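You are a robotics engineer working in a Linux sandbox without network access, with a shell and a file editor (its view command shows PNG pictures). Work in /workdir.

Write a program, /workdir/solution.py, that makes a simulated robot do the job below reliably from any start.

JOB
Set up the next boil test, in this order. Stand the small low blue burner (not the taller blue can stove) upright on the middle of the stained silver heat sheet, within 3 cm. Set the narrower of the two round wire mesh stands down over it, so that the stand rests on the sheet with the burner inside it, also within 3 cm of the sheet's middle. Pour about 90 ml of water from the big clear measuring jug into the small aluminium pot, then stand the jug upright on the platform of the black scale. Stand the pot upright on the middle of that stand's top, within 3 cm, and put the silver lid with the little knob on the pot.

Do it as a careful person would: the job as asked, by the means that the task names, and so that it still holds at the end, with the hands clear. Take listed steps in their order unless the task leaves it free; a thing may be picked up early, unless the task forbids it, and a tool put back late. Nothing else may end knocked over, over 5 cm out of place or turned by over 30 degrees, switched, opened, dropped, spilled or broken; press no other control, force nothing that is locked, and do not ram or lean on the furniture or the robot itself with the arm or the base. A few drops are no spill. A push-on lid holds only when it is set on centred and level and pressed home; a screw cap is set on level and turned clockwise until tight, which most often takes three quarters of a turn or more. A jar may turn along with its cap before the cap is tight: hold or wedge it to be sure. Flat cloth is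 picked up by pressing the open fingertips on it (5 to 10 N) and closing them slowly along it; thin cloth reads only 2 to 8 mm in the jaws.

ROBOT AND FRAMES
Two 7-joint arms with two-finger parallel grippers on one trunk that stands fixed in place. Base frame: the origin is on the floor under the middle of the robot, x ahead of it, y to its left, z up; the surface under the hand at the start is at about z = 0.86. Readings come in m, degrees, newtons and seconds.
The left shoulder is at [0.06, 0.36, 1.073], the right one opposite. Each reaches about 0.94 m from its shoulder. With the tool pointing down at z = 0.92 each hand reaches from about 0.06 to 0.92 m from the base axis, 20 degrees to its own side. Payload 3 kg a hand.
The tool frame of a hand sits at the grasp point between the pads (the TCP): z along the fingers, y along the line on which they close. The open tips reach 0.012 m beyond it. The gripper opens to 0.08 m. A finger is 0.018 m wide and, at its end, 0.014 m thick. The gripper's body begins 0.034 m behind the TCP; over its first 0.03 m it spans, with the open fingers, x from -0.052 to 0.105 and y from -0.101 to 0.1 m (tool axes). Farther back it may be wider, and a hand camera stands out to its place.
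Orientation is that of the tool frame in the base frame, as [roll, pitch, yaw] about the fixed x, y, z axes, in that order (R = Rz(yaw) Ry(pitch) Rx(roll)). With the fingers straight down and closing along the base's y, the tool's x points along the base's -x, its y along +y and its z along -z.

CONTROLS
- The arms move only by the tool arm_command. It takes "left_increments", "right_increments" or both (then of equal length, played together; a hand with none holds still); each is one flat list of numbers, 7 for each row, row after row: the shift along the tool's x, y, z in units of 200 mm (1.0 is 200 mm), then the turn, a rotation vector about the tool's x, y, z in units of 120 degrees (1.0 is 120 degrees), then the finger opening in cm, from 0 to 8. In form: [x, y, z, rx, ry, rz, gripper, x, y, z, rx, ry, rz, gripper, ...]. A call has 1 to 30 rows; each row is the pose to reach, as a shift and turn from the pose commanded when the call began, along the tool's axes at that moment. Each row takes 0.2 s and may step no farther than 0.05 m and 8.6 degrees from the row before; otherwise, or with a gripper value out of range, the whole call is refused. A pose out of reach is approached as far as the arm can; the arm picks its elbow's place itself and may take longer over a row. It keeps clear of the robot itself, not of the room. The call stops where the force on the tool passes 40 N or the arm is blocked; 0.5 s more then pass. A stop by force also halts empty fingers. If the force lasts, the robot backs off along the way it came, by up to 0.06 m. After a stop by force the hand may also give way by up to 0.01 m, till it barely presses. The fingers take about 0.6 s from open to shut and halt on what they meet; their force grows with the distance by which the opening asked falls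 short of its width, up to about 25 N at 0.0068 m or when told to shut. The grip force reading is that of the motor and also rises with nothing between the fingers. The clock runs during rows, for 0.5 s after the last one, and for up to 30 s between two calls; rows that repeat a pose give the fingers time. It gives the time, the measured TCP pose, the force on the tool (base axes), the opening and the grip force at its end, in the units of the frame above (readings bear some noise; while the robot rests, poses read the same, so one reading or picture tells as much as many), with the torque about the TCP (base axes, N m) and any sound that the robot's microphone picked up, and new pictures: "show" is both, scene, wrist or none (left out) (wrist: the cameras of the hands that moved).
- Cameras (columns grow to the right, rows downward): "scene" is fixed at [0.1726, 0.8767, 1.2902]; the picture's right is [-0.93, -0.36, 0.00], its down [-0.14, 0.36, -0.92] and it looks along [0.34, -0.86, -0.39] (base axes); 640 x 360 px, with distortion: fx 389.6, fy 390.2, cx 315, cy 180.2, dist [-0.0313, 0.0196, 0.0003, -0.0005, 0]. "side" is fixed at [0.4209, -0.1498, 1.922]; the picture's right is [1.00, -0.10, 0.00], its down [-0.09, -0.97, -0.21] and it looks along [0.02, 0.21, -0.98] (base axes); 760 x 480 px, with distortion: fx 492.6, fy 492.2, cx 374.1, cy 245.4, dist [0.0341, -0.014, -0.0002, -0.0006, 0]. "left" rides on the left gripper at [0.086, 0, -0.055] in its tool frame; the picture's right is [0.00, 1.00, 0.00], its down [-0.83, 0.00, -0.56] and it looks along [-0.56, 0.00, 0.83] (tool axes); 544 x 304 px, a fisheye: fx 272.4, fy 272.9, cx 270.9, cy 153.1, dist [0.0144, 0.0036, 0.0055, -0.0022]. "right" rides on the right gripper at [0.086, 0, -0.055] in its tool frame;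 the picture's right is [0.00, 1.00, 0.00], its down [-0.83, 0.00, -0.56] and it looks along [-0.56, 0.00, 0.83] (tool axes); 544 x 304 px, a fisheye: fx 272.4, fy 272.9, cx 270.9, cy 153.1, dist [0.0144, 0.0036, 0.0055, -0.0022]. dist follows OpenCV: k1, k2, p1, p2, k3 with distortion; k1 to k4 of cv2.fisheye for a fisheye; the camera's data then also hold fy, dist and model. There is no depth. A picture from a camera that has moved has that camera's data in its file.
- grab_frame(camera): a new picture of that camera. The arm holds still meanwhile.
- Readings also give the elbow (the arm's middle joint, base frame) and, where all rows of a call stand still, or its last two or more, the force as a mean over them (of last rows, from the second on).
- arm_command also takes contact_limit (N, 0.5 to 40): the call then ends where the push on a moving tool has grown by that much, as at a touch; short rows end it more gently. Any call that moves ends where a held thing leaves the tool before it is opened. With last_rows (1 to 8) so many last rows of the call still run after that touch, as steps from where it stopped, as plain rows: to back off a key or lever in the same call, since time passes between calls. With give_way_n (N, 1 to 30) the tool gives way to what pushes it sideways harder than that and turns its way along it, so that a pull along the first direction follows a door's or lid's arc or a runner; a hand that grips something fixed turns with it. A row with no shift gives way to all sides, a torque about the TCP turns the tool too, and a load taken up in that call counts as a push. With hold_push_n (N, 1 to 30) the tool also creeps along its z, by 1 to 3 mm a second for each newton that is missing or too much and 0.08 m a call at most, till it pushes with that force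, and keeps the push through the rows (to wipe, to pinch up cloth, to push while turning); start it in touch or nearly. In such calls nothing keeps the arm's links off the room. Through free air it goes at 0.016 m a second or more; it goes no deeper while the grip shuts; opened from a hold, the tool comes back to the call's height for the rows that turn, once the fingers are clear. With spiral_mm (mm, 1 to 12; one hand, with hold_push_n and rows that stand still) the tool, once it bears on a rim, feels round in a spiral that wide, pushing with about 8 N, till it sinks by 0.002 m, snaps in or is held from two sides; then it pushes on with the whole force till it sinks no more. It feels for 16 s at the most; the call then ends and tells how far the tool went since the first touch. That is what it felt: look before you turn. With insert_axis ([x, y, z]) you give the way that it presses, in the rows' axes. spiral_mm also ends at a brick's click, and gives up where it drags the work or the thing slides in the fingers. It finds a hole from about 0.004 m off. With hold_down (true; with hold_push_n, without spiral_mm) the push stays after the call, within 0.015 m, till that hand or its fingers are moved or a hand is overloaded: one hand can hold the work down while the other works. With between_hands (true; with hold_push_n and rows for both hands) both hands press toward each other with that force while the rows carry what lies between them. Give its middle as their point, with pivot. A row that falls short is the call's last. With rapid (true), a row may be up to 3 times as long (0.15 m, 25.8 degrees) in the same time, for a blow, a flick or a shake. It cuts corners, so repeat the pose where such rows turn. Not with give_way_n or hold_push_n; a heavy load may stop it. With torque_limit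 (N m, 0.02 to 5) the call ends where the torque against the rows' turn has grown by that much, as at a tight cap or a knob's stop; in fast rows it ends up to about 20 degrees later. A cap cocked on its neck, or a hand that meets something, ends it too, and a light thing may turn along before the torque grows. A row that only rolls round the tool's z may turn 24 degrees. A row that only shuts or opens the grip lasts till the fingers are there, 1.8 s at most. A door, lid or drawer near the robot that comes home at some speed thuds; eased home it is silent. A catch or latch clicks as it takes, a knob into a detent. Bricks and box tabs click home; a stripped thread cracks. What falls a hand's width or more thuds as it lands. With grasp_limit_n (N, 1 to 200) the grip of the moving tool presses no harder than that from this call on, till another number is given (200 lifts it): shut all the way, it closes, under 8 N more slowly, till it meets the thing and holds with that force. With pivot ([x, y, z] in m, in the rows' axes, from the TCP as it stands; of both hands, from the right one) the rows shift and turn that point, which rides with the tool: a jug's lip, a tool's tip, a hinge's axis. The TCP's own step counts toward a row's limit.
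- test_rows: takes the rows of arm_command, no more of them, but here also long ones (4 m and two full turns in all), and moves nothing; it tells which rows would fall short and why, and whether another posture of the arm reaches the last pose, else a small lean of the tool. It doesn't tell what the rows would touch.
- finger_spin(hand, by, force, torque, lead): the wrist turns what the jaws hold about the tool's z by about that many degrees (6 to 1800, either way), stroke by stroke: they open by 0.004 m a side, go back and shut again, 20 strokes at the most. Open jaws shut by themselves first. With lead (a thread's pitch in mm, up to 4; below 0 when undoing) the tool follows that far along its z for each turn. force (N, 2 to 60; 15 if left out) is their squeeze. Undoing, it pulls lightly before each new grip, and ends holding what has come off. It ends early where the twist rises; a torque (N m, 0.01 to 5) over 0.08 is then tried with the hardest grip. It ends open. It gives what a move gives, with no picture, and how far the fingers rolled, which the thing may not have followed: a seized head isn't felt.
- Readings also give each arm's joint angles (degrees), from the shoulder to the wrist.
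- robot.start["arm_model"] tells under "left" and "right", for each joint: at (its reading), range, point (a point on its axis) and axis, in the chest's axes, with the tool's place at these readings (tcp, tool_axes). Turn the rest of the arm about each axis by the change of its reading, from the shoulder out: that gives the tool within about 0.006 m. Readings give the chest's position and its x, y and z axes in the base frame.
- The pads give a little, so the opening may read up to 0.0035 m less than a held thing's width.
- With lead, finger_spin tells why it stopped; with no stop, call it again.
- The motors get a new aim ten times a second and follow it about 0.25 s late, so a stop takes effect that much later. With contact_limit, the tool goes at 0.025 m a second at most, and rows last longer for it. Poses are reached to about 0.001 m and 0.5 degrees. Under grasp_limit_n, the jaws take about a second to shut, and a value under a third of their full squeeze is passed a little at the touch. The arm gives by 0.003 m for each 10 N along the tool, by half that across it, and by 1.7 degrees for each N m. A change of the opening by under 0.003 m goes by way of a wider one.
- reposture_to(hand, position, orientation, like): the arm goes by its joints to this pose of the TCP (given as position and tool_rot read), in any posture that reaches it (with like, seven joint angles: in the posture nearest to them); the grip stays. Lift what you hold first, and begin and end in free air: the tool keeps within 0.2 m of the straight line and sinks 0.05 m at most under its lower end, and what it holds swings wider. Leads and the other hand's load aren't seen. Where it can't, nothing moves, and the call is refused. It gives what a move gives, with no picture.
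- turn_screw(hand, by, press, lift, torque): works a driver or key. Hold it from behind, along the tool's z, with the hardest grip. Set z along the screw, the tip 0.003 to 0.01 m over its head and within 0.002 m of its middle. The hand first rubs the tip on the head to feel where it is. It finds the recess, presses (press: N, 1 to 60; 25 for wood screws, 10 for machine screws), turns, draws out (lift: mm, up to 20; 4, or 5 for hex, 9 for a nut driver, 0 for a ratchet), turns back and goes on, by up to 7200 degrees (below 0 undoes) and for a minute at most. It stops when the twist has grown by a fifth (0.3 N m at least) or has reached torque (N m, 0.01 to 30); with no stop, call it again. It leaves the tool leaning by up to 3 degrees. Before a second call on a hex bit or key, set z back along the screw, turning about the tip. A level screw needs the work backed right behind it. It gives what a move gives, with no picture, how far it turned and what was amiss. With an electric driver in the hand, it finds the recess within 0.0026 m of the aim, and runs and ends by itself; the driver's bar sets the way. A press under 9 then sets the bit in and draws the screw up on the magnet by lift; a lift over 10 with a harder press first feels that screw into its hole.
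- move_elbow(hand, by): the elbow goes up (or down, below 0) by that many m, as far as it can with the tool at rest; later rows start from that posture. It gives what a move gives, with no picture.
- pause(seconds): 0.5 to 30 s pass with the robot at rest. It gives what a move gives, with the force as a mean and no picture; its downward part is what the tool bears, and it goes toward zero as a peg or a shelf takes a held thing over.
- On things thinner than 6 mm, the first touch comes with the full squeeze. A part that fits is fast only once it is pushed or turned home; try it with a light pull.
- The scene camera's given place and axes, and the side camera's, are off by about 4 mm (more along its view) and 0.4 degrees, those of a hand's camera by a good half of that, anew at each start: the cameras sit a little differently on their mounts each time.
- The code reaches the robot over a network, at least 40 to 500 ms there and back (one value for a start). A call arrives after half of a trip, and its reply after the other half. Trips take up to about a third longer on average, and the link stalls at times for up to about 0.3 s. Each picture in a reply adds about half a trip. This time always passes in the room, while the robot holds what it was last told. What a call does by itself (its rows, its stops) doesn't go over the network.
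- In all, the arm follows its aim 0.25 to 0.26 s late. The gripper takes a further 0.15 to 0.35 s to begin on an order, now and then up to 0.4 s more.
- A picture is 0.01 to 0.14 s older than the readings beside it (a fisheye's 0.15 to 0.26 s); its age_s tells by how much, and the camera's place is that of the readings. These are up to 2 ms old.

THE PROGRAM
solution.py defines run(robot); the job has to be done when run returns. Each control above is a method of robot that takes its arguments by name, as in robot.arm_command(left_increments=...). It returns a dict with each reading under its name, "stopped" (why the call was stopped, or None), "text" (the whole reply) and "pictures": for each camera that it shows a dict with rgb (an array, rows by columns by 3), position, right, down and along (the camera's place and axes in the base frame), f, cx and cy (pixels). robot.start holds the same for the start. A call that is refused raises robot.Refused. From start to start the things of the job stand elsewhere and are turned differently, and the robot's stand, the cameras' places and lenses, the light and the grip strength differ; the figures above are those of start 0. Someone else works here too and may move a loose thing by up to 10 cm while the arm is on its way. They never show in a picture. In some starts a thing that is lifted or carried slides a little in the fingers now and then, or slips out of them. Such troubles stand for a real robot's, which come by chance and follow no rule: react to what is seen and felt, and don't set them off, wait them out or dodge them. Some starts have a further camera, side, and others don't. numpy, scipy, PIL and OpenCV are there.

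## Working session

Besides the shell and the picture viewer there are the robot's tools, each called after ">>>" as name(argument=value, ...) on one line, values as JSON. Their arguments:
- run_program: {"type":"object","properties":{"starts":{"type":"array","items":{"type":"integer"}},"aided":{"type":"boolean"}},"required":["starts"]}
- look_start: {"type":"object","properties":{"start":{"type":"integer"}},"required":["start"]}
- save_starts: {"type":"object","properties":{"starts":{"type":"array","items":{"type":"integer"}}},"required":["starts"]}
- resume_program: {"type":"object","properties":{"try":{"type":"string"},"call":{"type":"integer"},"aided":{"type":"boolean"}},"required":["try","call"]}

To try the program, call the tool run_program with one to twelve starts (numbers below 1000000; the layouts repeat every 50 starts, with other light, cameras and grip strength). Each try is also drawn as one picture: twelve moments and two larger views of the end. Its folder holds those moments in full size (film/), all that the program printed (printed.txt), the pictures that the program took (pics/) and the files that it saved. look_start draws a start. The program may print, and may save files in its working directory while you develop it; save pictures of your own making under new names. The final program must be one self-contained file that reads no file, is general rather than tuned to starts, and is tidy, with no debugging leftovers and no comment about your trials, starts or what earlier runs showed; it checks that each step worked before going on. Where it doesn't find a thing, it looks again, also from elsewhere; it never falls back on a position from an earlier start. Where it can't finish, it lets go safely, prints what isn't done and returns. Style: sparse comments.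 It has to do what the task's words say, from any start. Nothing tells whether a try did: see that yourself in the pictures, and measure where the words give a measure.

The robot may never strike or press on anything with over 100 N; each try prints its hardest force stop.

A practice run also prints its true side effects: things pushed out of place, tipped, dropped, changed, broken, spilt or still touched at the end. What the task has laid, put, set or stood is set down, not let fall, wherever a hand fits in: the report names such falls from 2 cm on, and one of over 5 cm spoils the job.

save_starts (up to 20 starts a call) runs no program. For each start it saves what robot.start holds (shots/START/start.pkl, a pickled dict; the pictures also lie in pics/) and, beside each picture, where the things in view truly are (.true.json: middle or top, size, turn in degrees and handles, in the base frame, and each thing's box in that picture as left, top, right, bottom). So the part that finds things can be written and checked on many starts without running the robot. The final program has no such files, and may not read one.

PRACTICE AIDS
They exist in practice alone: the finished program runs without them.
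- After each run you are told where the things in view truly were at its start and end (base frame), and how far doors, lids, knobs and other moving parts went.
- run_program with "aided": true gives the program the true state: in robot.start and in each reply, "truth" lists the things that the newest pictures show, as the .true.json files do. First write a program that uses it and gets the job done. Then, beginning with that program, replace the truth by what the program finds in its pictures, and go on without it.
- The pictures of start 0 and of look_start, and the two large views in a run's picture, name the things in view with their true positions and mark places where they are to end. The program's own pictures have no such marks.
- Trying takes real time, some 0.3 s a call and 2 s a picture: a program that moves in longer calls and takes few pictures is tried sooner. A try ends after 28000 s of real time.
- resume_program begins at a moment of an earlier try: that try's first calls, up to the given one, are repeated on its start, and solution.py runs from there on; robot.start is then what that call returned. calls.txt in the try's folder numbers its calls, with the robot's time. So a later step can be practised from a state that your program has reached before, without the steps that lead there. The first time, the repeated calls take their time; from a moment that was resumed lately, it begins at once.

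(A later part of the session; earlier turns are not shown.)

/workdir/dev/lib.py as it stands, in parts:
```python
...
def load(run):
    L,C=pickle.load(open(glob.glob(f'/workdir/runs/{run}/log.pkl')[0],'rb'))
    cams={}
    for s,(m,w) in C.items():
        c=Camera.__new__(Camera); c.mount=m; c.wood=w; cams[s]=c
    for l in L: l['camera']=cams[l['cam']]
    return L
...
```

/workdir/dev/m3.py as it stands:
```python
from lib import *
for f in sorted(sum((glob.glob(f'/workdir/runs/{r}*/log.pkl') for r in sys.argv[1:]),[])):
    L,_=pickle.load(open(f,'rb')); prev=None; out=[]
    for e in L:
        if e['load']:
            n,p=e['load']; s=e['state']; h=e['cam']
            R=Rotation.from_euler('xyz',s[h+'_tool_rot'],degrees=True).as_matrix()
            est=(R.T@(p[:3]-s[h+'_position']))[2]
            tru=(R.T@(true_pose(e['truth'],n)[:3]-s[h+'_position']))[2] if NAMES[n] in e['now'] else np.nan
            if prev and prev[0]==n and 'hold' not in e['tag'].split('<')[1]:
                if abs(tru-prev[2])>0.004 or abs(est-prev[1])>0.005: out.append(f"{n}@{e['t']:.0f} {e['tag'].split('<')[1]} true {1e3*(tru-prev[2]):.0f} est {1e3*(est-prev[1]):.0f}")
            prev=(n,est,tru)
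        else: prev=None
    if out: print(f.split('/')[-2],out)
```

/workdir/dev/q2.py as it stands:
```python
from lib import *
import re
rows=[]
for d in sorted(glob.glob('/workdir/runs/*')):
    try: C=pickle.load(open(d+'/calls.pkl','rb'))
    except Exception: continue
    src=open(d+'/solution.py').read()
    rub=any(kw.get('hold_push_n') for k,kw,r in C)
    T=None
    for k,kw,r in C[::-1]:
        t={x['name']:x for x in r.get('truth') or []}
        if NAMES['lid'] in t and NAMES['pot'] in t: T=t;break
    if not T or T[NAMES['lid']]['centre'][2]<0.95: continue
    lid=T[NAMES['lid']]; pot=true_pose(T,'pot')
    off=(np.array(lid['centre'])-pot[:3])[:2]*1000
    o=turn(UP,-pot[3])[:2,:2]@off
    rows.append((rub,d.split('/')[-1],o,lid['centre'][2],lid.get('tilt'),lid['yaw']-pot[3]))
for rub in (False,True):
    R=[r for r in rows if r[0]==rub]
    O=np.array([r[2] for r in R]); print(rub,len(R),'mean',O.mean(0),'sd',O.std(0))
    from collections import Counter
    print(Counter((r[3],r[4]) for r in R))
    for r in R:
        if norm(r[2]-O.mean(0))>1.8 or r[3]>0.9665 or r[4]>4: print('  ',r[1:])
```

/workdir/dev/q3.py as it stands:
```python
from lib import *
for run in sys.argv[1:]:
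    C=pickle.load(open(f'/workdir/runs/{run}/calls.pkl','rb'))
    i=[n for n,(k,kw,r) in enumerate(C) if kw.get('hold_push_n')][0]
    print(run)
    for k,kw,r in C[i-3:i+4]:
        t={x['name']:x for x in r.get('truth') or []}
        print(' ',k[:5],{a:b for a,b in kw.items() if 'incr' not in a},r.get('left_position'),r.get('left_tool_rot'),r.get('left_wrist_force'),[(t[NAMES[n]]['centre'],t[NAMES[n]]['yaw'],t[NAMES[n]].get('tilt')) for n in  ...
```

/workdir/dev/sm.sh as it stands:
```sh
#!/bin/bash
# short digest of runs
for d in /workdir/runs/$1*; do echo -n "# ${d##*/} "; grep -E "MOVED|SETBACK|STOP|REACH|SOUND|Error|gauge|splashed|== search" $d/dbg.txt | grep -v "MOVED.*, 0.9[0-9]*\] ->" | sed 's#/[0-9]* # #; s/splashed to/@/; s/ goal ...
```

>>> run_program(starts=[54,86,88,101,102,103,105,106,107,108], aided=true)

```text
start 54: the program ran to its end; ended at 616 s after 222 calls; force stops 0; side effects: none; picture: runs/034_start54/film.png
truly, at the start (base frame, m): small blue burner middle [0.562, 0.327, 0.871], turned -104.0 degrees; aluminium heat sheet middle [0.744, 0.179, 0.861], turned -90.0 degrees; small mesh pot stand middle [0.789, 0.218, 0.88], turned -62.0 degrees; water jug middle [0.492, -0.008, 0.932], turned 127.0 degrees; aluminium pot middle [0.761, 0.113, 0.891], turned -90.0 degrees; scale platform top [0.562, -0.27, 0.878], turned -90.0 degrees; small mesh pot stand top top [0.789, 0.218, 0.898], turned -90.0 degrees; aluminium pot lid middle [0.573, 0.445, 0.87], turned -150.0 degrees; scale power button middle [0.482, -0.227, 0.876], slid to -0.0 (shut 0.0, open 0.002); black digital scale middle [0.54, -0.27, 0.869], turned -90.0 degrees; scale tare button middle [0.482, -0.313, 0.876], slid to -0.0 (shut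 0.0, open 0.002); enamel mug middle [0.75, -0.32, 0.9], turned -120.0 degrees; white bottle cap middle [0.79, -0.195, 0.867], turned -90.0 degrees; teaspoon middle [0.655, -0.35, 0.867], turned -87.0 degrees; thermometer probe middle [0.906, 0.072, 0.981], turned -90.0 degrees
truly, at the end (base frame, m): small blue burner middle [0.737, 0.179, 0.873], turned -101.0 degrees; aluminium heat sheet middle [0.744, 0.179, 0.861], turned -90.0 degrees; small mesh pot stand middle [0.735, 0.184, 0.88], turned -63.0 degrees; water jug middle [0.557, -0.257, 0.95], turned 106.0 degrees; aluminium pot middle [0.738, 0.176, 0.928], turned -134.0 degrees; scale platform top [0.562, -0.27, 0.878], turned -90.0 degrees; small mesh pot stand top top [0.735, 0.184, 0.898], turned -91.0 degrees; aluminium pot lid middle [0.734, 0.18, 0.966], turned -148.0 degrees; scale tare button middle [0.482, -0.313, 0.876], slid to -0.0 (shut 0.0, open 0.002); scale power button middle [0.482, -0.227, 0.876], slid to -0.0 (shut 0.0, open 0.002); black digital scale middle [0.54, -0.27, 0.869], turned -90.0 degrees; teaspoon middle [0.655, -0.35, 0.867], turned -87.0 degrees; sponge middle [0.69, -0.515, 0.876]
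truly, parts that move: scale power button slides from 0 (shut) to 2 (open) mm: -0 at the start, -0 to -0 on the way, -0 at the end; scale tare button slides from 0 (shut) to 2 (open) mm: -0 at the start, -0 to -0 on the way, -0 at the end; kit bin lid turns from 0 (shut) to 110 (open) degrees: -0 at the start, -0 to -0 on the way, -0 at the end; lighter trigger slides from 0 (shut) to 3 (open) mm: -0 at the start, -0 to -0 on the way, -0 at the end; stopwatch start button slides from 0 (shut) to 2 (open) mm: -0 at the start, -0 to -0 on the way, -0 at the end; stopwatch reset button slides from 0 (shut) to 2 (open) mm: -0 at the start, -0 to -0 on the way, -0 at the end
The boil test is set up.
Water poured, by weight: 88 ml
616/1495 end water 88.0 setbacks []

start 86: the program ran to its end; ended at 614 s after 222 calls; force stops 0; side effects: none; picture: runs/034_start86/film.png
truly, at the start (base frame, m): small blue burner middle [0.477, 0.281, 0.871], turned 49.0 degrees; aluminium heat sheet middle [0.694, 0.129, 0.861], turned -90.0 degrees; small mesh pot stand middle [0.739, 0.168, 0.88], turned -62.0 degrees; water jug middle [0.394, -0.03, 0.932], turned -152.0 degrees; aluminium pot middle [0.711, 0.063, 0.891], turned -90.0 degrees; scale platform top [0.512, -0.32, 0.878], turned -90.0 degrees; small mesh pot stand top top [0.739, 0.168, 0.898], turned -90.0 degrees; aluminium pot lid middle [0.461, 0.136, 0.87], turned -84.0 degrees; scale power button middle [0.432, -0.277, 0.876], slid to -0.0 (shut 0.0, open 0.002); black digital scale middle [0.49, -0.32, 0.869], turned -90.0 degrees; scale tare button middle [0.432, -0.363, 0.876], slid to -0.0 (shut 0.0, open 0.002); square mesh trivet middle [0.695, 0.395, 0.861], turned -82.0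 degrees; white bottle cap middle [0.74, -0.245, 0.867], turned -90.0 degrees; enamel mug middle [0.7, -0.37, 0.9], turned -120.0 degrees; thermometer probe middle [0.856, 0.022, 0.981], turned -90.0 degrees
truly, at the end (base frame, m): small blue burner middle [0.687, 0.128, 0.873], turned 49.0 degrees; aluminium heat sheet middle [0.694, 0.129, 0.861], turned -90.0 degrees; small mesh pot stand middle [0.687, 0.132, 0.88], turned -63.0 degrees; water jug middle [0.513, -0.305, 0.95], turned 86.0 degrees; aluminium pot middle [0.694, 0.129, 0.928], turned -92.0 degrees; scale platform top [0.512, -0.32, 0.878], turned -90.0 degrees; small mesh pot stand top top [0.687, 0.132, 0.898], turned -91.0 degrees; aluminium pot lid middle [0.689, 0.129, 0.966], turned -85.0 degrees; scale tare button middle [0.432, -0.363, 0.876], slid to -0.0 (shut 0.0, open 0.002); scale power button middle [0.432, -0.277, 0.876], slid to -0.0 (shut 0.0, open 0.002); black digital scale middle [0.49, -0.32, 0.869], turned -90.0 degrees; teaspoon middle [0.605, -0.4, 0.867], turned -87.0 degrees; lighter trigger middle [0.617, 0.59, 0.881], slid to -0.0 (shut 0.0, open 0.003); sponge middle [0.64, -0.565, 0.876]; green long lighter middle [0.619, 0.563, 0.87], turned -86.0 degrees; enamel mug middle [0.7, -0.37, 0.9], turned -120.0 degrees
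truly, parts that move: scale power button slides from 0 (shut) to 2 (open) mm: -0 at the start, -0 to -0 on the way, -0 at the end; scale tare button slides from 0 (shut) to 2 (open) mm: -0 at the start, -0 to -0 on the way, -0 at the end; lighter trigger slides from 0 (shut) to 3 (open) mm: -0 at the start, -0 to -0 on the way, -0 at the end; kit bin lid turns from 0 (shut) to 110 (open) degrees: -0 at the start, -0 to -0 on the way, -0 at the end
The boil test is set up.
Water poured, by weight: 89 ml
614/1525 end water 88.7 setbacks []

start 88: the program ran to its end; ended at 628 s after 212 calls; force stops 0; side effects: none; picture: runs/034_start88/film.png
truly, at the start (base frame, m): small blue burner middle [0.486, 0.241, 0.871], turned -2.0 degrees; aluminium heat sheet middle [0.694, 0.179, 0.861], turned -90.0 degrees; small mesh pot stand middle [0.739, 0.218, 0.88], turned -62.0 degrees; water jug middle [0.409, -0.089, 0.932], turned 102.0 degrees; aluminium pot middle [0.711, 0.113, 0.891], turned -90.0 degrees; scale platform top [0.512, -0.27, 0.878], turned -90.0 degrees; small mesh pot stand top top [0.739, 0.218, 0.898], turned -90.0 degrees; aluminium pot lid middle [0.349, 0.118, 0.87], turned -45.0 degrees; thermometer probe middle [0.856, 0.072, 0.981], turned -90.0 degrees; kit bin lid middle [0.938, -0.075, 1.023], turned to -0.0 degrees (shut 0.0, open 110.0); white bottle cap middle [0.74, -0.195, 0.867], turned -90.0 degrees; enamel mug middle [0.7, -0.32, 0.9], turned -120.0 degrees; braided probe lead middle [0.863, 0.062, 0.937]; clear water bottle middle [0.852, 0.079, 0.958], turned -90.0 degrees; thermometer power button middle [0.847, -0.235, 0.888], slid to -0.0 (shut 0.0, open 0.002); dark weighing dish middle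 [0.853, -0.032, 0.875], turned -90.0 degrees
truly, at the end (base frame, m): small blue burner middle [0.686, 0.177, 0.873], turned -2.0 degrees; aluminium heat sheet middle [0.694, 0.179, 0.861], turned -90.0 degrees; small mesh pot stand middle [0.685, 0.177, 0.88], turned -63.0 degrees; water jug middle [0.513, -0.256, 0.95], turned 81.0 degrees; aluminium pot middle [0.691, 0.178, 0.928], turned -91.0 degrees; scale platform top [0.512, -0.27, 0.878], turned -90.0 degrees; small mesh pot stand top top [0.685, 0.177, 0.898], turned -91.0 degrees; aluminium pot lid middle [0.686, 0.178, 0.966], turned -45.0 degrees; scale tare button middle [0.432, -0.313, 0.876], slid to -0.0 (shut 0.0, open 0.002); scale power button middle [0.432, -0.227, 0.876], slid to -0.0 (shut 0.0, open 0.002); black digital scale middle [0.49, -0.27, 0.869], turned -90.0 degrees; teaspoon middle [0.605, -0.35, 0.867], turned -87.0 degrees; sponge middle [0.64, -0.515, 0.876]; lighter trigger middle [0.617, 0.64, 0.881], slid to -0.0 (shut 0.0, open 0.003); square mesh trivet middle [0.695, 0.445, 0.861], turned -82.0 degrees
truly, parts that move: kit bin lid turns from 0 (shut) to 110 (open) degrees: -0 at the start, -0 to -0 on the way, -0 at the end; thermometer power button slides from 0 (shut) to 2 (open) mm: -0 at the start, -0 to -0 on the way, -0 at the end; scale power button slides from 0 (shut) to 2 (open) mm: -0 at the start, -0 to -0 on the way, -0 at the end; scale tare button slides from 0 (shut) to 2 (open) mm: -0 at the start, -0 to -0 on the way, -0 at the end; lighter trigger slides from 0 (shut) to 3 (open) mm: -0 at the start, -0 to -0 on the way, -0 at the end
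The boil test is set up.
Water poured, by weight: 86 ml
627/1596 end water 86.1 setbacks []

start 101: the program ran to its end; ended at 708 s after 246 calls; force stops 0; side effects: none; picture: runs/034_start101/film.png
truly, at the start (base frame, m): small blue burner middle [0.43, 0.164, 0.871], turned 127.0 degrees; aluminium heat sheet middle [0.744, 0.179, 0.861], turned -90.0 degrees; small mesh pot stand middle [0.789, 0.218, 0.88], turned -62.0 degrees; water jug middle [0.453, -0.018, 0.932], turned 64.0 degrees; aluminium pot middle [0.761, 0.113, 0.891], turned -90.0 degrees; scale platform top [0.562, -0.27, 0.878], turned -90.0 degrees; small mesh pot stand top top [0.789, 0.218, 0.898], turned -90.0 degrees; aluminium pot lid middle [0.42, 0.322, 0.87], turned -145.0 degrees; enamel mug middle [0.75, -0.32, 0.9], turned -120.0 degrees; white bottle cap middle [0.79, -0.195, 0.867], turned -90.0 degrees; black digital scale middle [0.54, -0.27, 0.869], turned -90.0 degrees; scale power button middle [0.482, -0.227, 0.876], slid to -0.0 (shut 0.0, open 0.002); teaspoon middle [0.655, -0.35, 0.867], turned -87.0 degrees; kit bin lid middle [0.988, -0.075, 1.023], turned to -0.0 degrees (shut 0.0, open 110.0); scale tare button middle [0.482, -0.313, 0.876], slid to -0.0 (shut 0.0, open 0.002); thermometer power button middle [0.897, -0.235, 0.888], slid to -0.0 (shut 0.0, open 0.002)
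truly, at the end (base frame, m): small blue burner middle [0.737, 0.179, 0.873], turned 138.0 degrees; aluminium heat sheet middle [0.744, 0.179, 0.861], turned -90.0 degrees; small mesh pot stand middle [0.735, 0.184, 0.88], turned -61.0 degrees; water jug middle [0.564, -0.255, 0.95], turned 81.0 degrees; aluminium pot middle [0.739, 0.182, 0.928], turned -69.0 degrees; scale platform top [0.562, -0.27, 0.878], turned -90.0 degrees; small mesh pot stand top top [0.735, 0.184, 0.898], turned -89.0 degrees; aluminium pot lid middle [0.734, 0.179, 0.966], turned -144.0 degrees; scale tare button middle [0.482, -0.313, 0.876], slid to -0.0 (shut 0.0, open 0.002); scale power button middle [0.482, -0.227, 0.876], slid to -0.0 (shut 0.0, open 0.002); black digital scale middle [0.54, -0.27, 0.869], turned -90.0 degrees; teaspoon middle [0.655, -0.35, 0.867], turned -87.0 degrees; sponge middle [0.69, -0.515, 0.876]
truly, parts that move: scale power button slides from 0 (shut) to 2 (open) mm: -0 at the start, -0 to -0 on the way, -0 at the end; kit bin lid turns from 0 (shut) to 110 (open) degrees: -0 at the start, -0 to -0 on the way, -0 at the end; scale tare button slides from 0 (shut) to 2 (open) mm: -0 at the start, -0 to -0 on the way, -0 at the end; thermometer power button slides from 0 (shut) to 2 (open) mm: -0 at the start, -0 to -0 on the way, -0 at the end; lighter trigger slides from 0 (shut) to 3 (open) mm: -0 at the start, -0 to -0 on the way, -0 at the end
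Trying again: the left arm stopped: stopped in row 9 (left hand): the held thing left the tool; the commanded pose is now the measured one
The boil test is set up.
Water poured, by weight: 94 ml
708/1722 end water 94.1 setbacks ['the left arm stopped: stopped in row 9 (left hand): the held']

start 102: the program ran to its end; ended at 610 s after 218 calls; force stops 0; side effects: none; picture: runs/034_start102/film.png
truly, at the start (base frame, m): small blue burner middle [0.481, 0.351, 0.871], turned -38.0 degrees; aluminium heat sheet middle [0.694, 0.179, 0.861], turned -90.0 degrees; small mesh pot stand middle [0.739, 0.218, 0.88], turned -62.0 degrees; water jug middle [0.422, -0.027, 0.932], turned 10.0 degrees; aluminium pot middle [0.711, 0.113, 0.891], turned -90.0 degrees; scale platform top [0.512, -0.27, 0.878], turned -90.0 degrees; small mesh pot stand top top [0.739, 0.218, 0.898], turned -90.0 degrees; aluminium pot lid middle [0.452, 0.143, 0.87], turned 33.0 degrees; scale power button middle [0.432, -0.227, 0.876], slid to -0.0 (shut 0.0, open 0.002); square mesh trivet middle [0.695, 0.445, 0.861], turned -82.0 degrees; black digital scale middle [0.49, -0.27, 0.869], turned -90.0 degrees; scale tare button middle [0.432, -0.313, 0.876], slid to -0.0 (shut 0.0, open 0.002); small measuring cup middle [0.795, 0.455, 0.88], turned -70.0 degrees; white bottle cap middle [0.74, -0.195, 0.867], turned -90.0 degrees; enamel mug middle [0.7, -0.32, 0.9], turned -120.0 degrees; lighter trigger middle [0.617, 0.64, 0.881], slid to -0.0 (shut 0.0, open 0.003)
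truly, at the end (base frame, m): small blue burner middle [0.687, 0.177, 0.873], turned -39.0 degrees; aluminium heat sheet middle [0.694, 0.179, 0.861], turned -90.0 degrees; small mesh pot stand middle [0.686, 0.18, 0.88], turned -62.0 degrees; water jug middle [0.512, -0.255, 0.95], turned 86.0 degrees; aluminium pot middle [0.692, 0.173, 0.928], turned -125.0 degrees; scale platform top [0.512, -0.27, 0.878], turned -90.0 degrees; small mesh pot stand top top [0.686, 0.18, 0.898], turned -90.0 degrees; aluminium pot lid middle [0.687, 0.177, 0.966], turned 33.0 degrees; scale tare button middle [0.432, -0.313, 0.876], slid to -0.0 (shut 0.0, open 0.002); scale power button middle [0.432, -0.227, 0.876], slid to -0.0 (shut 0.0, open 0.002); black digital scale middle [0.49, -0.27, 0.869], turned -90.0 degrees; teaspoon middle [0.605, -0.35, 0.867], turned -87.0 degrees; sponge middle [0.64, -0.515, 0.876]
truly, parts that move: scale power button slides from 0 (shut) to 2 (open) mm: -0 at the start, -0 to -0 on the way, -0 at the end; scale tare button slides from 0 (shut) to 2 (open) mm: -0 at the start, -0 to -0 on the way, -0 at the end; lighter trigger slides from 0 (shut) to 3 (open) mm: -0 at the start, -0 to -0 on the way, -0 at the end; kit bin lid turns from 0 (shut) to 110 (open) degrees: -0 at the start, -0 to -0 on the way, -0 at the end
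The boil test is set up.
Water poured, by weight: 94 ml
610/1560 end water 93.6 setbacks []

start 103: the program ran to its end; ended at 642 s after 223 calls; force stops 0; side effects: none; picture: runs/034_start103/film.png
truly, at the start (base frame, m): small blue burner middle [0.405, 0.108, 0.871], turned -33.0 degrees; aluminium heat sheet middle [0.694, 0.179, 0.861], turned -90.0 degrees; small mesh pot stand middle [0.739, 0.218, 0.88], turned -62.0 degrees; water jug middle [0.403, -0.089, 0.932], turned -64.0 degrees; aluminium pot middle [0.711, 0.113, 0.891], turned -90.0 degrees; scale platform top [0.512, -0.27, 0.878], turned -90.0 degrees; small mesh pot stand top top [0.739, 0.218, 0.898], turned -90.0 degrees; aluminium pot lid middle [0.436, 0.477, 0.87], turned -109.0 degrees; thermometer probe middle [0.856, 0.072, 0.981], turned -90.0 degrees; white bottle cap middle [0.74, -0.195, 0.867], turned -90.0 degrees; kit bin lid middle [0.938, -0.075, 1.023], turned to -0.0 degrees (shut 0.0, open 110.0); scale power button middle [0.432, -0.227, 0.876], slid to -0.0 (shut 0.0, open 0.002); black digital scale middle [0.49, -0.27, 0.869], turned -90.0 degrees; enamel mug middle [0.7, -0.32, 0.9], turned -120.0 degrees; clear water bottle middle [0.852, 0.079, 0.958], turned -90.0 degrees; braided probe lead middle [0.863, 0.062, 0.937]
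truly, at the end (base frame, m): small blue burner middle [0.685, 0.178, 0.873], turned -18.0 degrees; aluminium heat sheet middle [0.694, 0.179, 0.861], turned -90.0 degrees; small mesh pot stand middle [0.686, 0.18, 0.88], turned -62.0 degrees; water jug middle [0.508, -0.257, 0.95], turned 114.0 degrees; aluminium pot middle [0.69, 0.177, 0.928], turned -88.0 degrees; scale platform top [0.512, -0.27, 0.878], turned -90.0 degrees; small mesh pot stand top top [0.686, 0.18, 0.898], turned -90.0 degrees; aluminium pot lid middle [0.684, 0.177, 0.966], turned -109.0 degrees; scale tare button middle [0.432, -0.313, 0.876], slid to -0.0 (shut 0.0, open 0.002); scale power button middle [0.432, -0.227, 0.876], slid to -0.0 (shut 0.0, open 0.002); black digital scale middle [0.49, -0.27, 0.869], turned -90.0 degrees; teaspoon middle [0.605, -0.35, 0.867], turned -87.0 degrees; sponge middle [0.64, -0.515, 0.876]; lighter trigger middle [0.617, 0.64, 0.881], slid to -0.0 (shut 0.0, open 0.003); square mesh trivet middle [0.695, 0.445, 0.861], turned -82.0 degrees
truly, parts that move: kit bin lid turns from 0 (shut) to 110 (open) degrees: -0 at the start, -0 to -0 on the way, -0 at the end; scale power button slides from 0 (shut) to 2 (open) mm: -0 at the start, -0 to -0 on the way, -0 at the end; scale tare button slides from 0 (shut) to 2 (open) mm: -0 at the start, -0 to -0 on the way, -0 at the end; lighter trigger slides from 0 (shut) to 3 (open) mm: -0 at the start, -0 to -0 on the way, -0 at the end; thermometer power button slides from 0 (shut) to 2 (open) mm: -0 at the start, -0 to -0 on the way, -0 at the end; stopwatch start button slides from 0 (shut) to 2 (open) mm: -0 at the start, -0 to -0 on the way, -0 at the end; stopwatch reset button slides from 0 (shut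) to 2 (open) mm: -0 at the start, -0 to -0 on the way, -0 at the end
The boil test is set up.
Water poured, by weight: 92 ml
642/1620 end water 91.6 setbacks []

start 105: the program ran to its end; ended at 687 s after 243 calls; force stops 0; side effects: none; picture: runs/034_start105/film.png
truly, at the start (base frame, m): small blue burner middle [0.299, 0.206, 0.871], turned -141.0 degrees; aluminium heat sheet middle [0.644, 0.23, 0.861], turned -90.0 degrees; small mesh pot stand middle [0.689, 0.268, 0.88], turned -62.0 degrees; water jug middle [0.405, -0.025, 0.932], turned 60.0 degrees; aluminium pot middle [0.661, 0.163, 0.891], turned -90.0 degrees; scale platform top [0.462, -0.22, 0.878], turned -90.0 degrees; small mesh pot stand top top [0.689, 0.268, 0.898], turned -90.0 degrees; aluminium pot lid middle [0.447, 0.401, 0.87], turned -19.0 degrees; scale power button middle [0.382, -0.177, 0.876], slid to -0.0 (shut 0.0, open 0.002); black digital scale middle [0.44, -0.22, 0.869], turned -90.0 degrees; square mesh trivet middle [0.645, 0.495, 0.861], turned -82.0 degrees; scale tare button middle [0.382, -0.263, 0.876], slid to -0.0 (shut 0.0, open 0.002); enamel mug middle [0.65, -0.27, 0.9], turned -120.0 degrees; green fuel cap middle [0.825, 0.585, 0.984], turned -75.0 degrees; white bottle cap middle [0.69, -0.145, 0.867], turned -90.0 degrees; small measuring cup middle [0.745, 0.505, 0.88], turned -70.0 degrees
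truly, at the end (base frame, m): small blue burner middle [0.634, 0.23, 0.873], turned -131.0 degrees; aluminium heat sheet middle [0.644, 0.23, 0.861], turned -90.0 degrees; small mesh pot stand middle [0.634, 0.234, 0.88], turned -61.0 degrees; water jug middle [0.456, -0.207, 0.95], turned 106.0 degrees; aluminium pot middle [0.636, 0.227, 0.928], turned -135.0 degrees; scale platform top [0.462, -0.22, 0.878], turned -90.0 degrees; small mesh pot stand top top [0.634, 0.234, 0.898], turned -89.0 degrees; aluminium pot lid middle [0.632, 0.231, 0.966], turned -19.0 degrees; scale tare button middle [0.382, -0.263, 0.876], slid to -0.0 (shut 0.0, open 0.002); black digital scale middle [0.44, -0.22, 0.869], turned -90.0 degrees; teaspoon middle [0.555, -0.3, 0.867], turned -87.0 degrees; sponge middle [0.59, -0.465, 0.876]; scale power button middle [0.382, -0.177, 0.876], slid to -0.0 (shut 0.0, open 0.002); square mesh trivet middle [0.645, 0.495, 0.861], turned -82.0 degrees; enamel mug middle [0.65, -0.27, 0.9], turned -120.0 degrees; steel tea infuser middle [0.7, -0.385, 0.912], turned -90.0 degrees
truly, parts that move: scale power button slides from 0 (shut) to 2 (open) mm: -0 at the start, -0 to -0 on the way, -0 at the end; scale tare button slides from 0 (shut) to 2 (open) mm: -0 at the start, -0 to -0 on the way, -0 at the end; lighter trigger slides from 0 (shut) to 3 (open) mm: -0 at the start, -0 to -0 on the way, -0 at the end; kit bin lid turns from 0 (shut) to 110 (open) degrees: -0 at the start, -0 to -0 on the way, -0 at the end; stopwatch start button slides from 0 (shut) to 2 (open) mm: -0 at the start, -0 to -0 on the way, -0 at the end
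The boil test is set up.
Water poured, by weight: 86 ml
687/1611 end water 86.1 setbacks []

start 106: the program ran to its end; ended at 717 s after 239 calls; force stops 0; side effects: none; picture: runs/034_start106/film.png
truly, at the start (base frame, m): small blue burner middle [0.388, 0.123, 0.871], turned -126.0 degrees; aluminium heat sheet middle [0.694, 0.129, 0.861], turned -90.0 degrees; small mesh pot stand middle [0.739, 0.168, 0.88], turned -62.0 degrees; water jug middle [0.462, -0.137, 0.932], turned 3.0 degrees; aluminium pot middle [0.711, 0.063, 0.891], turned -90.0 degrees; scale platform top [0.512, -0.32, 0.878], turned -90.0 degrees; small mesh pot stand top top [0.739, 0.168, 0.898], turned -90.0 degrees; aluminium pot lid middle [0.462, 0.294, 0.87], turned -1.0 degrees; scale power button middle [0.432, -0.277, 0.876], slid to -0.0 (shut 0.0, open 0.002); black digital scale middle [0.49, -0.32, 0.869], turned -90.0 degrees; scale tare button middle [0.432, -0.363, 0.876], slid to -0.0 (shut 0.0, open 0.002); enamel mug middle [0.7, -0.37, 0.9], turned -120.0 degrees; white bottle cap middle [0.74, -0.245, 0.867], turned -90.0 degrees; teaspoon middle [0.605, -0.4, 0.867], turned -87.0 degrees; square mesh trivet middle [0.695, 0.395, 0.861], turned -82.0 degrees; green fuel cap middle [0.875, 0.485, 0.984], turned -75.0 degrees
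truly, at the end (base frame, m): small blue burner middle [0.685, 0.126, 0.873], turned -123.0 degrees; aluminium heat sheet middle [0.694, 0.129, 0.861], turned -90.0 degrees; small mesh pot stand middle [0.684, 0.131, 0.88], turned -62.0 degrees; water jug middle [0.513, -0.305, 0.95], turned 86.0 degrees; aluminium pot middle [0.688, 0.127, 0.928], turned -90.0 degrees; scale platform top [0.512, -0.32, 0.878], turned -90.0 degrees; small mesh pot stand top top [0.684, 0.131, 0.898], turned -90.0 degrees; aluminium pot lid middle [0.682, 0.127, 0.966], turned -1.0 degrees; scale tare button middle [0.432, -0.363, 0.876], slid to -0.0 (shut 0.0, open 0.002); scale power button middle [0.432, -0.277, 0.876], slid to -0.0 (shut 0.0, open 0.002); black digital scale middle [0.49, -0.32, 0.869], turned -90.0 degrees; teaspoon middle [0.605, -0.4, 0.867], turned -87.0 degrees; lighter trigger middle [0.617, 0.59, 0.881], slid to -0.0 (shut 0.0, open 0.003); sponge middle [0.64, -0.565, 0.876]; green long lighter middle [0.619, 0.563, 0.87], turned -86.0 degrees; enamel mug middle [0.7, -0.37, 0.9], turned -120.0 degrees
truly, parts that move: scale power button slides from 0 (shut) to 2 (open) mm: -0 at the start, -0 to -0 on the way, -0 at the end; scale tare button slides from 0 (shut) to 2 (open) mm: -0 at the start, -0 to -0 on the way, -0 at the end; lighter trigger slides from 0 (shut) to 3 (open) mm: -0 at the start, -0 to -0 on the way, -0 at the end; kit bin lid turns from 0 (shut) to 110 (open) degrees: -0 at the start, -0 to -0 on the way, -0 at the end; thermometer power button slides from 0 (shut) to 2 (open) mm: -0 at the start, -0 to -0 on the way, -0 at the end
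Trying again: the left arm stopped: stopped in row 12 (left hand): the held thing left the tool; the commanded pose is now the measured one
The boil test is set up.
Water poured, by weight: 86 ml
717/1696 end water 86.3 setbacks ['the left arm stopped: stopped in row 12 (left hand): the hel']

start 107: the program ran to its end; ended at 617 s after 214 calls; force stops 0; side effects: none; picture: runs/034_start107/film.png
truly, at the start (base frame, m): small blue burner middle [0.41, 0.103, 0.871], turned -20.0 degrees; aluminium heat sheet middle [0.744, 0.129, 0.861], turned -90.0 degrees; small mesh pot stand middle [0.789, 0.168, 0.88], turned -62.0 degrees; water jug middle [0.463, -0.109, 0.932], turned 56.0 degrees; aluminium pot middle [0.761, 0.063, 0.891], turned -90.0 degrees; scale platform top [0.562, -0.32, 0.878], turned -90.0 degrees; small mesh pot stand top top [0.789, 0.168, 0.898], turned -90.0 degrees; aluminium pot lid middle [0.529, 0.414, 0.87], turned 39.0 degrees; square mesh trivet middle [0.745, 0.395, 0.861], turned -82.0 degrees; scale power button middle [0.482, -0.277, 0.876], slid to -0.0 (shut 0.0, open 0.002); black digital scale middle [0.54, -0.32, 0.869], turned -90.0 degrees; enamel mug middle [0.75, -0.37, 0.9], turned -120.0 degrees; scale tare button middle [0.482, -0.363, 0.876], slid to -0.0 (shut 0.0, open 0.002); small measuring cup middle [0.845, 0.405, 0.88], turned -70.0 degrees; white bottle cap middle [0.79, -0.245, 0.867], turned -90.0 degrees; lighter trigger middle [0.667, 0.59, 0.881], slid to -0.0 (shut 0.0, open 0.003)
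truly, at the end (base frame, m): small blue burner middle [0.733, 0.126, 0.873], turned -18.0 degrees; aluminium heat sheet middle [0.744, 0.129, 0.861], turned -90.0 degrees; small mesh pot stand middle [0.733, 0.13, 0.88], turned -63.0 degrees; water jug middle [0.564, -0.303, 0.95], turned 91.0 degrees; aluminium pot middle [0.738, 0.127, 0.928], turned -90.0 degrees; scale platform top [0.562, -0.32, 0.878], turned -90.0 degrees; small mesh pot stand top top [0.733, 0.13, 0.898], turned -91.0 degrees; aluminium pot lid middle [0.732, 0.127, 0.966], turned 36.0 degrees; scale tare button middle [0.482, -0.363, 0.876], slid to -0.0 (shut 0.0, open 0.002); scale power button middle [0.482, -0.277, 0.876], slid to -0.0 (shut 0.0, open 0.002); black digital scale middle [0.54, -0.32, 0.869], turned -90.0 degrees; teaspoon middle [0.655, -0.4, 0.867], turned -87.0 degrees; lighter trigger middle [0.667, 0.59, 0.881], slid to -0.0 (shut 0.0, open 0.003)
truly, parts that move: scale power button slides from 0 (shut) to 2 (open) mm: -0 at the start, -0 to -0 on the way, -0 at the end; scale tare button slides from 0 (shut) to 2 (open) mm: -0 at the start, -0 to -0 on the way, -0 at the end; lighter trigger slides from 0 (shut) to 3 (open) mm: -0 at the start, -0 to -0 on the way, -0 at the end; kit bin lid turns from 0 (shut) to 110 (open) degrees: -0 at the start, -0 to -0 on the way, -0 at the end; stopwatch start button slides from 0 (shut) to 2 (open) mm: -0 at the start, -0 to -0 on the way, -0 at the end
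The boil test is set up.
Water poured, by weight: 88 ml
617/1547 end water 88.2 setbacks []

start 108: the program ran to its end; ended at 628 s after 231 calls; force stops 0; side effects: none; picture: runs/034_start108/film.png
truly, at the start (base frame, m): small blue burner middle [0.507, 0.282, 0.871], turned -43.0 degrees; aluminium heat sheet middle [0.694, 0.229, 0.861], turned -90.0 degrees; small mesh pot stand middle [0.739, 0.268, 0.88], turned -62.0 degrees; water jug middle [0.41, 0.091, 0.932], turned -57.0 degrees; aluminium pot middle [0.711, 0.163, 0.891], turned -90.0 degrees; scale platform top [0.512, -0.22, 0.878], turned -90.0 degrees; small mesh pot stand top top [0.739, 0.268, 0.898], turned -90.0 degrees; aluminium pot lid middle [0.434, 0.396, 0.87], turned 88.0 degrees; square mesh trivet middle [0.695, 0.495, 0.861], turned -82.0 degrees; scale power button middle [0.432, -0.177, 0.876], slid to -0.0 (shut 0.0, open 0.002); black digital scale middle [0.49, -0.22, 0.869], turned -90.0 degrees; scale tare button middle [0.432, -0.263, 0.876], slid to -0.0 (shut 0.0, open 0.002); lighter trigger middle [0.617, 0.69, 0.881], slid to -0.0 (shut 0.0, open 0.003); small measuring cup middle [0.795, 0.505, 0.88], turned -70.0 degrees
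truly, at the end (base frame, m): small blue burner middle [0.686, 0.226, 0.873], turned -42.0 degrees; aluminium heat sheet middle [0.694, 0.229, 0.861], turned -90.0 degrees; small mesh pot stand middle [0.684, 0.228, 0.88], turned -66.0 degrees; water jug middle [0.504, -0.206, 0.95], turned 119.0 degrees; aluminium pot middle [0.69, 0.23, 0.928], turned -90.0 degrees; scale platform top [0.512, -0.22, 0.878], turned -90.0 degrees; small mesh pot stand top top [0.684, 0.228, 0.898], turned -94.0 degrees; aluminium pot lid middle [0.685, 0.23, 0.966], turned 88.0 degrees; scale tare button middle [0.432, -0.263, 0.876], slid to -0.0 (shut 0.0, open 0.002); black digital scale middle [0.49, -0.22, 0.869], turned -90.0 degrees; scale power button middle [0.432, -0.177, 0.876], slid to -0.0 (shut 0.0, open 0.002); teaspoon middle [0.605, -0.3, 0.867], turned -87.0 degrees; sponge middle [0.64, -0.465, 0.876]
truly, parts that move: scale power button slides from 0 (shut) to 2 (open) mm: -0 at the start, -0 to -0 on the way, -0 at the end; scale tare button slides from 0 (shut) to 2 (open) mm: -0 at the start, -0 to -0 on the way, -0 at the end; lighter trigger slides from 0 (shut) to 3 (open) mm: -0 at the start, -0 to -0 on the way, -0 at the end; kit bin lid turns from 0 (shut) to 110 (open) degrees: -0 at the start, -0 to -0 on the way, -0 at the end; thermometer power button slides from 0 (shut) to 2 (open) mm: -0 at the start, -0 to -0 on the way, -0 at the end
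Trying again: the stand has moved
The boil test is set up.
Water poured, by weight: 92 ml
628/1592 end water 91.9 setbacks ['the stand has moved ']
```

```bash
cd /workdir/dev; ./sm.sh 034 110; python3 q2.py | tail -4; python3 q3.py 034_start54 | cut -c1-220
```

```text
# 034_start101 366 0.0;386 @ 63.06;448 46.2;460 @ 65.53;521 94.1;581 STOP stopped in row 9 (left hand): the held thing left the tool; the commanded pose is now the measured on;581 SETBACK the left arm stopped: stopped in row 9 (left hand): the held thing left the tool; the commanded po;586 == search pot;703    MOVED small mesh pot stand [0.735, 0.18, 0.88] -> [0.735, 0.184, 0.88] -61.0 0; lid err [-0.1  0.7  0.5] tilt 2 
# 034_start102 334 0.0;353 @ 63.28;414 47.2;425 @ 65.69;486 93.6;606    MOVED small mesh pot stand [0.686, 0.177, 0.88] -> [0.686, 0.18, 0.88] -62.0 0; lid err [ 1.  -0.3  0.5] tilt 2 
# 034_start103 350 0.0;368 @ 62.82;429 39.1;440 @ 65.46;502 91.6;638    MOVED small mesh pot stand [0.685, 0.176, 0.88] -> [0.686, 0.18, 0.88] -62.0 0; lid err [-0.5  0.8  0.5] tilt 4 
# 034_start105 397 0.0;416 @ 63.01;478 47.4;488 @ 65.08;549 86.1;683    MOVED small mesh pot stand [0.633, 0.231, 0.88] -> [0.634, 0.234, 0.88] -61.0 0; lid err [-0.1 -0.4  0.5] tilt 1 
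# 034_start106 163 STOP stopped in row 12 (left hand): the held thing left the tool; the commanded pose is now the measured o;163 SETBACK the left arm stopped: stopped in row 12 (left hand): the held thing left the tool; the commanded p;168 == search burner;172    MOVED small blue burner [0.388, 0.124, 0.886] -> [0.474, 0.122, 0.871] -123.0 0;417 0.0;438 @ 63.04;499 59.8;510 @ 64.68;571 86.3;712    MOVED small mesh pot stand [0.684, 0.127, 0.88] -> [0.684, 0.131, 0.88] -62.0 0; lid err [ 1.  -0.3  0.5] tilt 1 
# 034_start107 333 0.0;351 @ 62.81;412 31.1;423 @ 65.75;484 88.2;613    MOVED small mesh pot stand [0.732, 0.127, 0.88] -> [0.733, 0.13, 0.88] -63.0 0; lid err [0.  0.9 0.5] tilt 3 
# 034_start108 170    MOVED small mesh pot stand [0.739, 0.268, 0.88] -> [0.674, 0.313, 0.88] -65.0 0;170 SETBACK the stand has moved ;344 0.0;362 @ 62.91;423 45.0;433 @ 65.42;494 91.9; lid err [-1.   1.   0.5] tilt 3 
# 034_start54 337 0.0;356 @ 63.12;417 47.7;426 @ 65.24;487 88.0;612    MOVED small mesh pot stand [0.736, 0.179, 0.88] -> [0.735, 0.184, 0.88] -63.0 0; lid err [0.2 0.5 0.5] tilt 3 
# 034_start86 333 0.0;351 @ 63.09;413 41.8;423 @ 65.45;484 88.7;610    MOVED small mesh pot stand [0.687, 0.129, 0.88] -> [0.687, 0.132, 0.88] -63.0 0; lid err [-0.5  0.8  0.5] tilt 3 
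# 034_start88 344 0.0;364 @ 62.81;425 42.3;436 @ 65.18;497 86.1; lid err [ 0.5 -0.6  0.5] tilt 1 
True 90 mean [-1.43 -1.35] sd [0.48 0.59]
Counter({(0.966, 3): 49, (0.966, 2): 22, (0.966, 1): 13, (0.966, 4): 3, (0.967, 4): 1, (0.966, 0): 1, (0.967, 5): 1})
   ('024_start32', array([-1.38, -0.46]), 0.967, 4, np.float64(62.0))
   ('033_start86', array([-2.96,  2.51]), 0.967, 5, np.float64(-121.0))
034_start54
  grab_ {'camera': 'left'} None None None [([0.735, 0.179, 0.981], -149.0, 0), ([0.739, 0.174, 0.928], -135.0, 0)]
  arm_c {} [0.7362, 0.1789, 0.9885] [179.4, 0.2, -170.0] [-0.2, -0.6, 0.0] [([0.735, 0.179, 0.976], -149.0, 0), ([0.739, 0.174, 0.928], -135.0, 0)]
  arm_c {'contact_limit': 2} [0.7354, 0.1785, 0.9789] [179.4, 0.2, -170.0] [-0.4, -0.5, -0.1] [([0.734, 0.179, 0.967], -148.0, 4), ([0.738, 0.175, 0.928], -134.0, 0)]
  arm_c {'hold_push_n': 2} [0.7363, 0.1788, 0.9778] [179.5, 0.2, -170.0] [0.2, 0.4, 2.2] [([0.734, 0.179, 0.966], -148.0, 3), ([0.738, 0.176, 0.928], -134.0, 1)]
  arm_c {'grasp_limit_n': 200} [0.7365, 0.1794, 0.9775] [179.5, 0.2, -170.0] [0.3, 0.1, -0.2] [([0.734, 0.18, 0.966], -148.0, 3), ([0.738, 0.176, 0.928], -134.0, 0)]
  arm_c {} [0.7373, 0.18, 1.0429] [179.9, 0.0, -170.0] [0.7, 0.1, 0.3] [([0.734, 0.18, 0.966], -148.0, 3), ([0.738, 0.176, 0.928], -134.0, 0)]
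  pause {'seconds': 0.5} [0.7372, 0.1801, 1.0425] [179.9, -0.1, -170.0] [-0.3, 0.0, -0.6] [([0.734, 0.18, 0.966], -148.0, 3), ([0.738, 0.176, 0.928], -134.0, 0)]
```

```bash
cd /workdir/dev; cat > q4.py <<'E'
from lib import *
n=0
for d in sorted(glob.glob('/workdir/runs/*')):
    try: C=pickle.load(open(d+'/calls.pkl','rb'))
    except Exception: continue
    n+=1
    closed={}
    for i,(k,kw,r) in enumerate(C):
        for s in ('left','right'):
            if k=='arm_command' and s+'_increments' in kw and kw.get('grasp_limit_n') and kw[s+'_increments'][6]==0: closed[s]=(r['time'],np.array(r[s+'_position']),r[s+'_opening'])
        if 'left the tool' in (r.get('stopped') or ''):
            s='left' if 'left hand' in r['stopped'] else 'right'
            t,p,o=closed[s]; q=np.array(r[s+'_position'])
            print(d.split('/')[-1],s,'width %.0f'%(o*1000),'after %.0f s'%(r['time']-t),'moved',(q-p)*1000, [l for l in r['text'].split('\n') if 'sound' in l])
print(n)
E
python3 q4.py; python3 m3.py 034* 2>/dev/null | tail -5
```

```text
018_start35 right width 48 after 628 s moved [  73.5 -168.5  145.8] []
022_start12 left width 15 after 9 s moved [163.9  -1.6 112. ] []
023_start18 left width 62 after 7 s moved [115.   73.3  56.5] []
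023_start81 left width 63 after 6 s moved [-0.6  0.1 50.5] []
024_start30 left width 48 after 10 s moved [257.1  85.2 107.1] []
024_start32 left width 63 after 6 s moved [ 57.7 112.6  47.9] []
024_start37 left width 47 after 7 s moved [187.6  52.9  39.7] []
028_start66 left width 47 after 6 s moved [108.4 -61.5  39.9] []
028_start66 left width 63 after 6 s moved [ 30.7 117.   51.1] []
034_start101 left width 63 after 7 s moved [67.3 98.3 39.3] []
034_start106 left width 47 after 8 s moved [170.1  -0.3  38.3] []
125
034_start105 ['burner@200 look true 5 est -1', 'burner@204 set_down true 1 est 7']
034_start86 ['pot@546 set_down true 4 est 0']
```

```bash
cd /workdir/dev; grep -n -E '"""|#' core.py view.py fit.py eyes.py job.py | cut -c1-170; awk 'length>120' core.py view.py fit.py eyes.py job.py
```

```text
core.py:1:"""Sets up the boil test: burner, mesh stand, 90 ml of water, jug on the scale, pot and lid."""
core.py:19:    """A step did not go as planned and has to be thought over."""
core.py:23:    """The arm went as far as it could."""
core.py:27:    """The job cannot go on."""
core.py:30:# Geometry
core.py:62:    """Tool axes with the fingers down, swung toward the heading yaw by pitch."""
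core.py:74:# Upright cylinders that cover each thing: (distance from its axis along its heading, radius, height)
core.py:118:    """Points on the fingers, body, camera and wrist in the tool frame."""
core.py:128:    """Least gap between points (last two axes) and things that are widened by margin."""
core.py:138:    """How far points (last two axes) have to rise to pass over the things by gap."""
core.py:147:# The arms
core.py:151:    """A held thing: its base and axes in the tool frame."""
core.py:158:    """One arm, moved by poses in the base frame."""
core.py:179:        """Last joint's angle from the middle of its range, with the fingers down."""
core.py:196:        """Tool axes at this yaw that hold the load upright."""
core.py:208:        """Runs through the poses and returns why it stopped short, or None."""
core.py:223:        """Straight move that eases in and out; with yaw, the wrist turns to it the way that its range allows."""
core.py:251:        """Creeps to the pose until the measured one agrees."""
core.py:261:        """Circles under a light push, so that a lid's skirt finds the opening."""
core.py:275:        """What the hand bears; only a long mean of the force resolves a few millilitres."""
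view.py:3:# Pictures
view.py:10:    """Bilinear look-up of pixel positions of any shape."""
view.py:18:    """Brightness, redness and blueness, on a log scale."""
view.py:24:    """What is learnt about a wrist camera: the bench's colour in it and its mount's shift (m) and turn (degrees)."""
view.py:34:    """A wrist camera's picture with its geometry and colour cues."""
view.py:55:        """The same view, blind to what the points enclose."""
view.py:91:    """The bench's grain as seen from straight above, and where the view shows it well."""
view.py:101:    """Places in two maps that show the same speck."""
view.py:115:    """Corrects the camera's mount so that the bench's grain agrees between its views; height gives the surface."""
fit.py:3:# Models of the things: curves and patches that a picture has to show
fit.py:15:    """A level ring, or an oval with across; an arc (from, to) is counted from the side nearest the camera."""
fit.py:38:    """Level strokes on the jug's wall: (height, from, to), in degrees from its handle."""
fit.py:91:    """How well the picture shows the cue at these pixels, from 0 to 1."""
fit.py:123:    """Geometric mean of the cues' responses for each pose: x, y, z, yaw, and leans about x and y."""
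fit.py:146:    """Best pose near the given one, and its score; spread is the doubt in its numbers, pull holds it near."""
fit.py:167:    """Best pose of the thing near any of the spots, and its score."""
eyes.py:3:# Finding things
eyes.py:29:        """How far the points lie inside the sheet's border."""
eyes.py:42:        """The thing, if it is at about the place expected."""
eyes.py:50:        """The thing, wherever it stands within the area and in good sight of a view."""
eyes.py:66:        """Turns the thing to where its handle shows; trust favours the heading that it is thought to have."""
eyes.py:78:        """The thing as it hangs in the hand; it counts as sunk or leaning only if that fits clearly better."""
eyes.py:88:        """Which spots some view shows as empty wood."""
job.py:3:# The job
job.py:7:    """Where the fingers take a thing, how wide it is there, and their opening and squeeze."""
job.py:38:BRIM = 58.3  # the full jug does not run below this tilt
job.py:43:    """The hand's pose that has its camera look at the target."""
job.py:68:    # Moving about
job.py:71:        """Goes to a pose; a load stays as low as the things on the way allow, an empty hand keeps well above them."""
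job.py:97:        """Gets the other arm out of the way and frees the hands of all but the named thing."""
job.py:105:        """Rates the left hand's yaws at each grip spot by the room round the hand and its wrist's travel."""
job.py:117:        """Empty, level places in front of the sheet's middle, and how well the left hand gets at them."""
job.py:131:    # Looking
job.py:134:        """Takes a picture, measures the named thing in it and notes others that have been moved."""
job.py:156:        """The view without the burner if the stand is looked for, since it shows through the mesh."""
job.py:160:        """Finds a thing near where it was; to tell which way the jug now points takes more views than this one."""
job.py:180:        """Where the thing may be: where it was last, then wherever views from elsewhere suggest."""
job.py:191:        """Follows up each clue with close views from two sides, and the last known place also from right above."""
job.py:214:        """Finds a thing in the views; a doubtful find only tells the search where to begin."""
job.py:249:    # Picking up and setting down
job.py:252:        """Pitch of the hand that keeps the wrist clear of the shoulder when a thing stands very near it."""
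job.py:257:        """The grip and the hand's yaw; the jug is pinched by its wall, on either side of the handle."""
job.py:273:        """Picks the thing up, with the hand's yaw near the given one if there is a choice."""
job.py:280:        self.missing.add(name)  # till it is seen from above
job.py:310:        """Marks the load as lost somewhere below the hand, and lifts the hand clear of it."""
job.py:320:        """Measures how the load hangs in the hand, and returns the view."""
job.py:332:        """Lowers the load till it stands with its base at the given point, and lets go."""
job.py:361:        """Brings the load above the named thing, but out of the camera's way, and measures where that stands."""
job.py:371:    # The steps
job.py:384:        """Takes a thing with the fingers straight down, if need be after setting it farther out."""
job.py:390:        """Rates places for the pot; far below zero where the jug cannot pour into it."""
job.py:416:        """The spout's tip in the tool frame. Tipping toward it from the fingers twists the jug little in them."""
job.py:420:        """A pose for each of the tilts: from where the jug hangs till its spout is low over the pot's middle."""
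job.py:433:        """Moves along the path to this tilt, by rate degrees a row, and returns the tilt measured."""
job.py:443:        """Creeps on till the measured tilt is at the goal, lets the water run, and eases off."""
job.py:453:        """Weighs the jug to learn how much has left it."""
job.py:464:        """Pours by splashes, each reckoned from the weight after the last."""
job.py:517:        """What is left of the job, in order."""
job.py:562:        """Stands the load back where it came from, or else straight below."""
```

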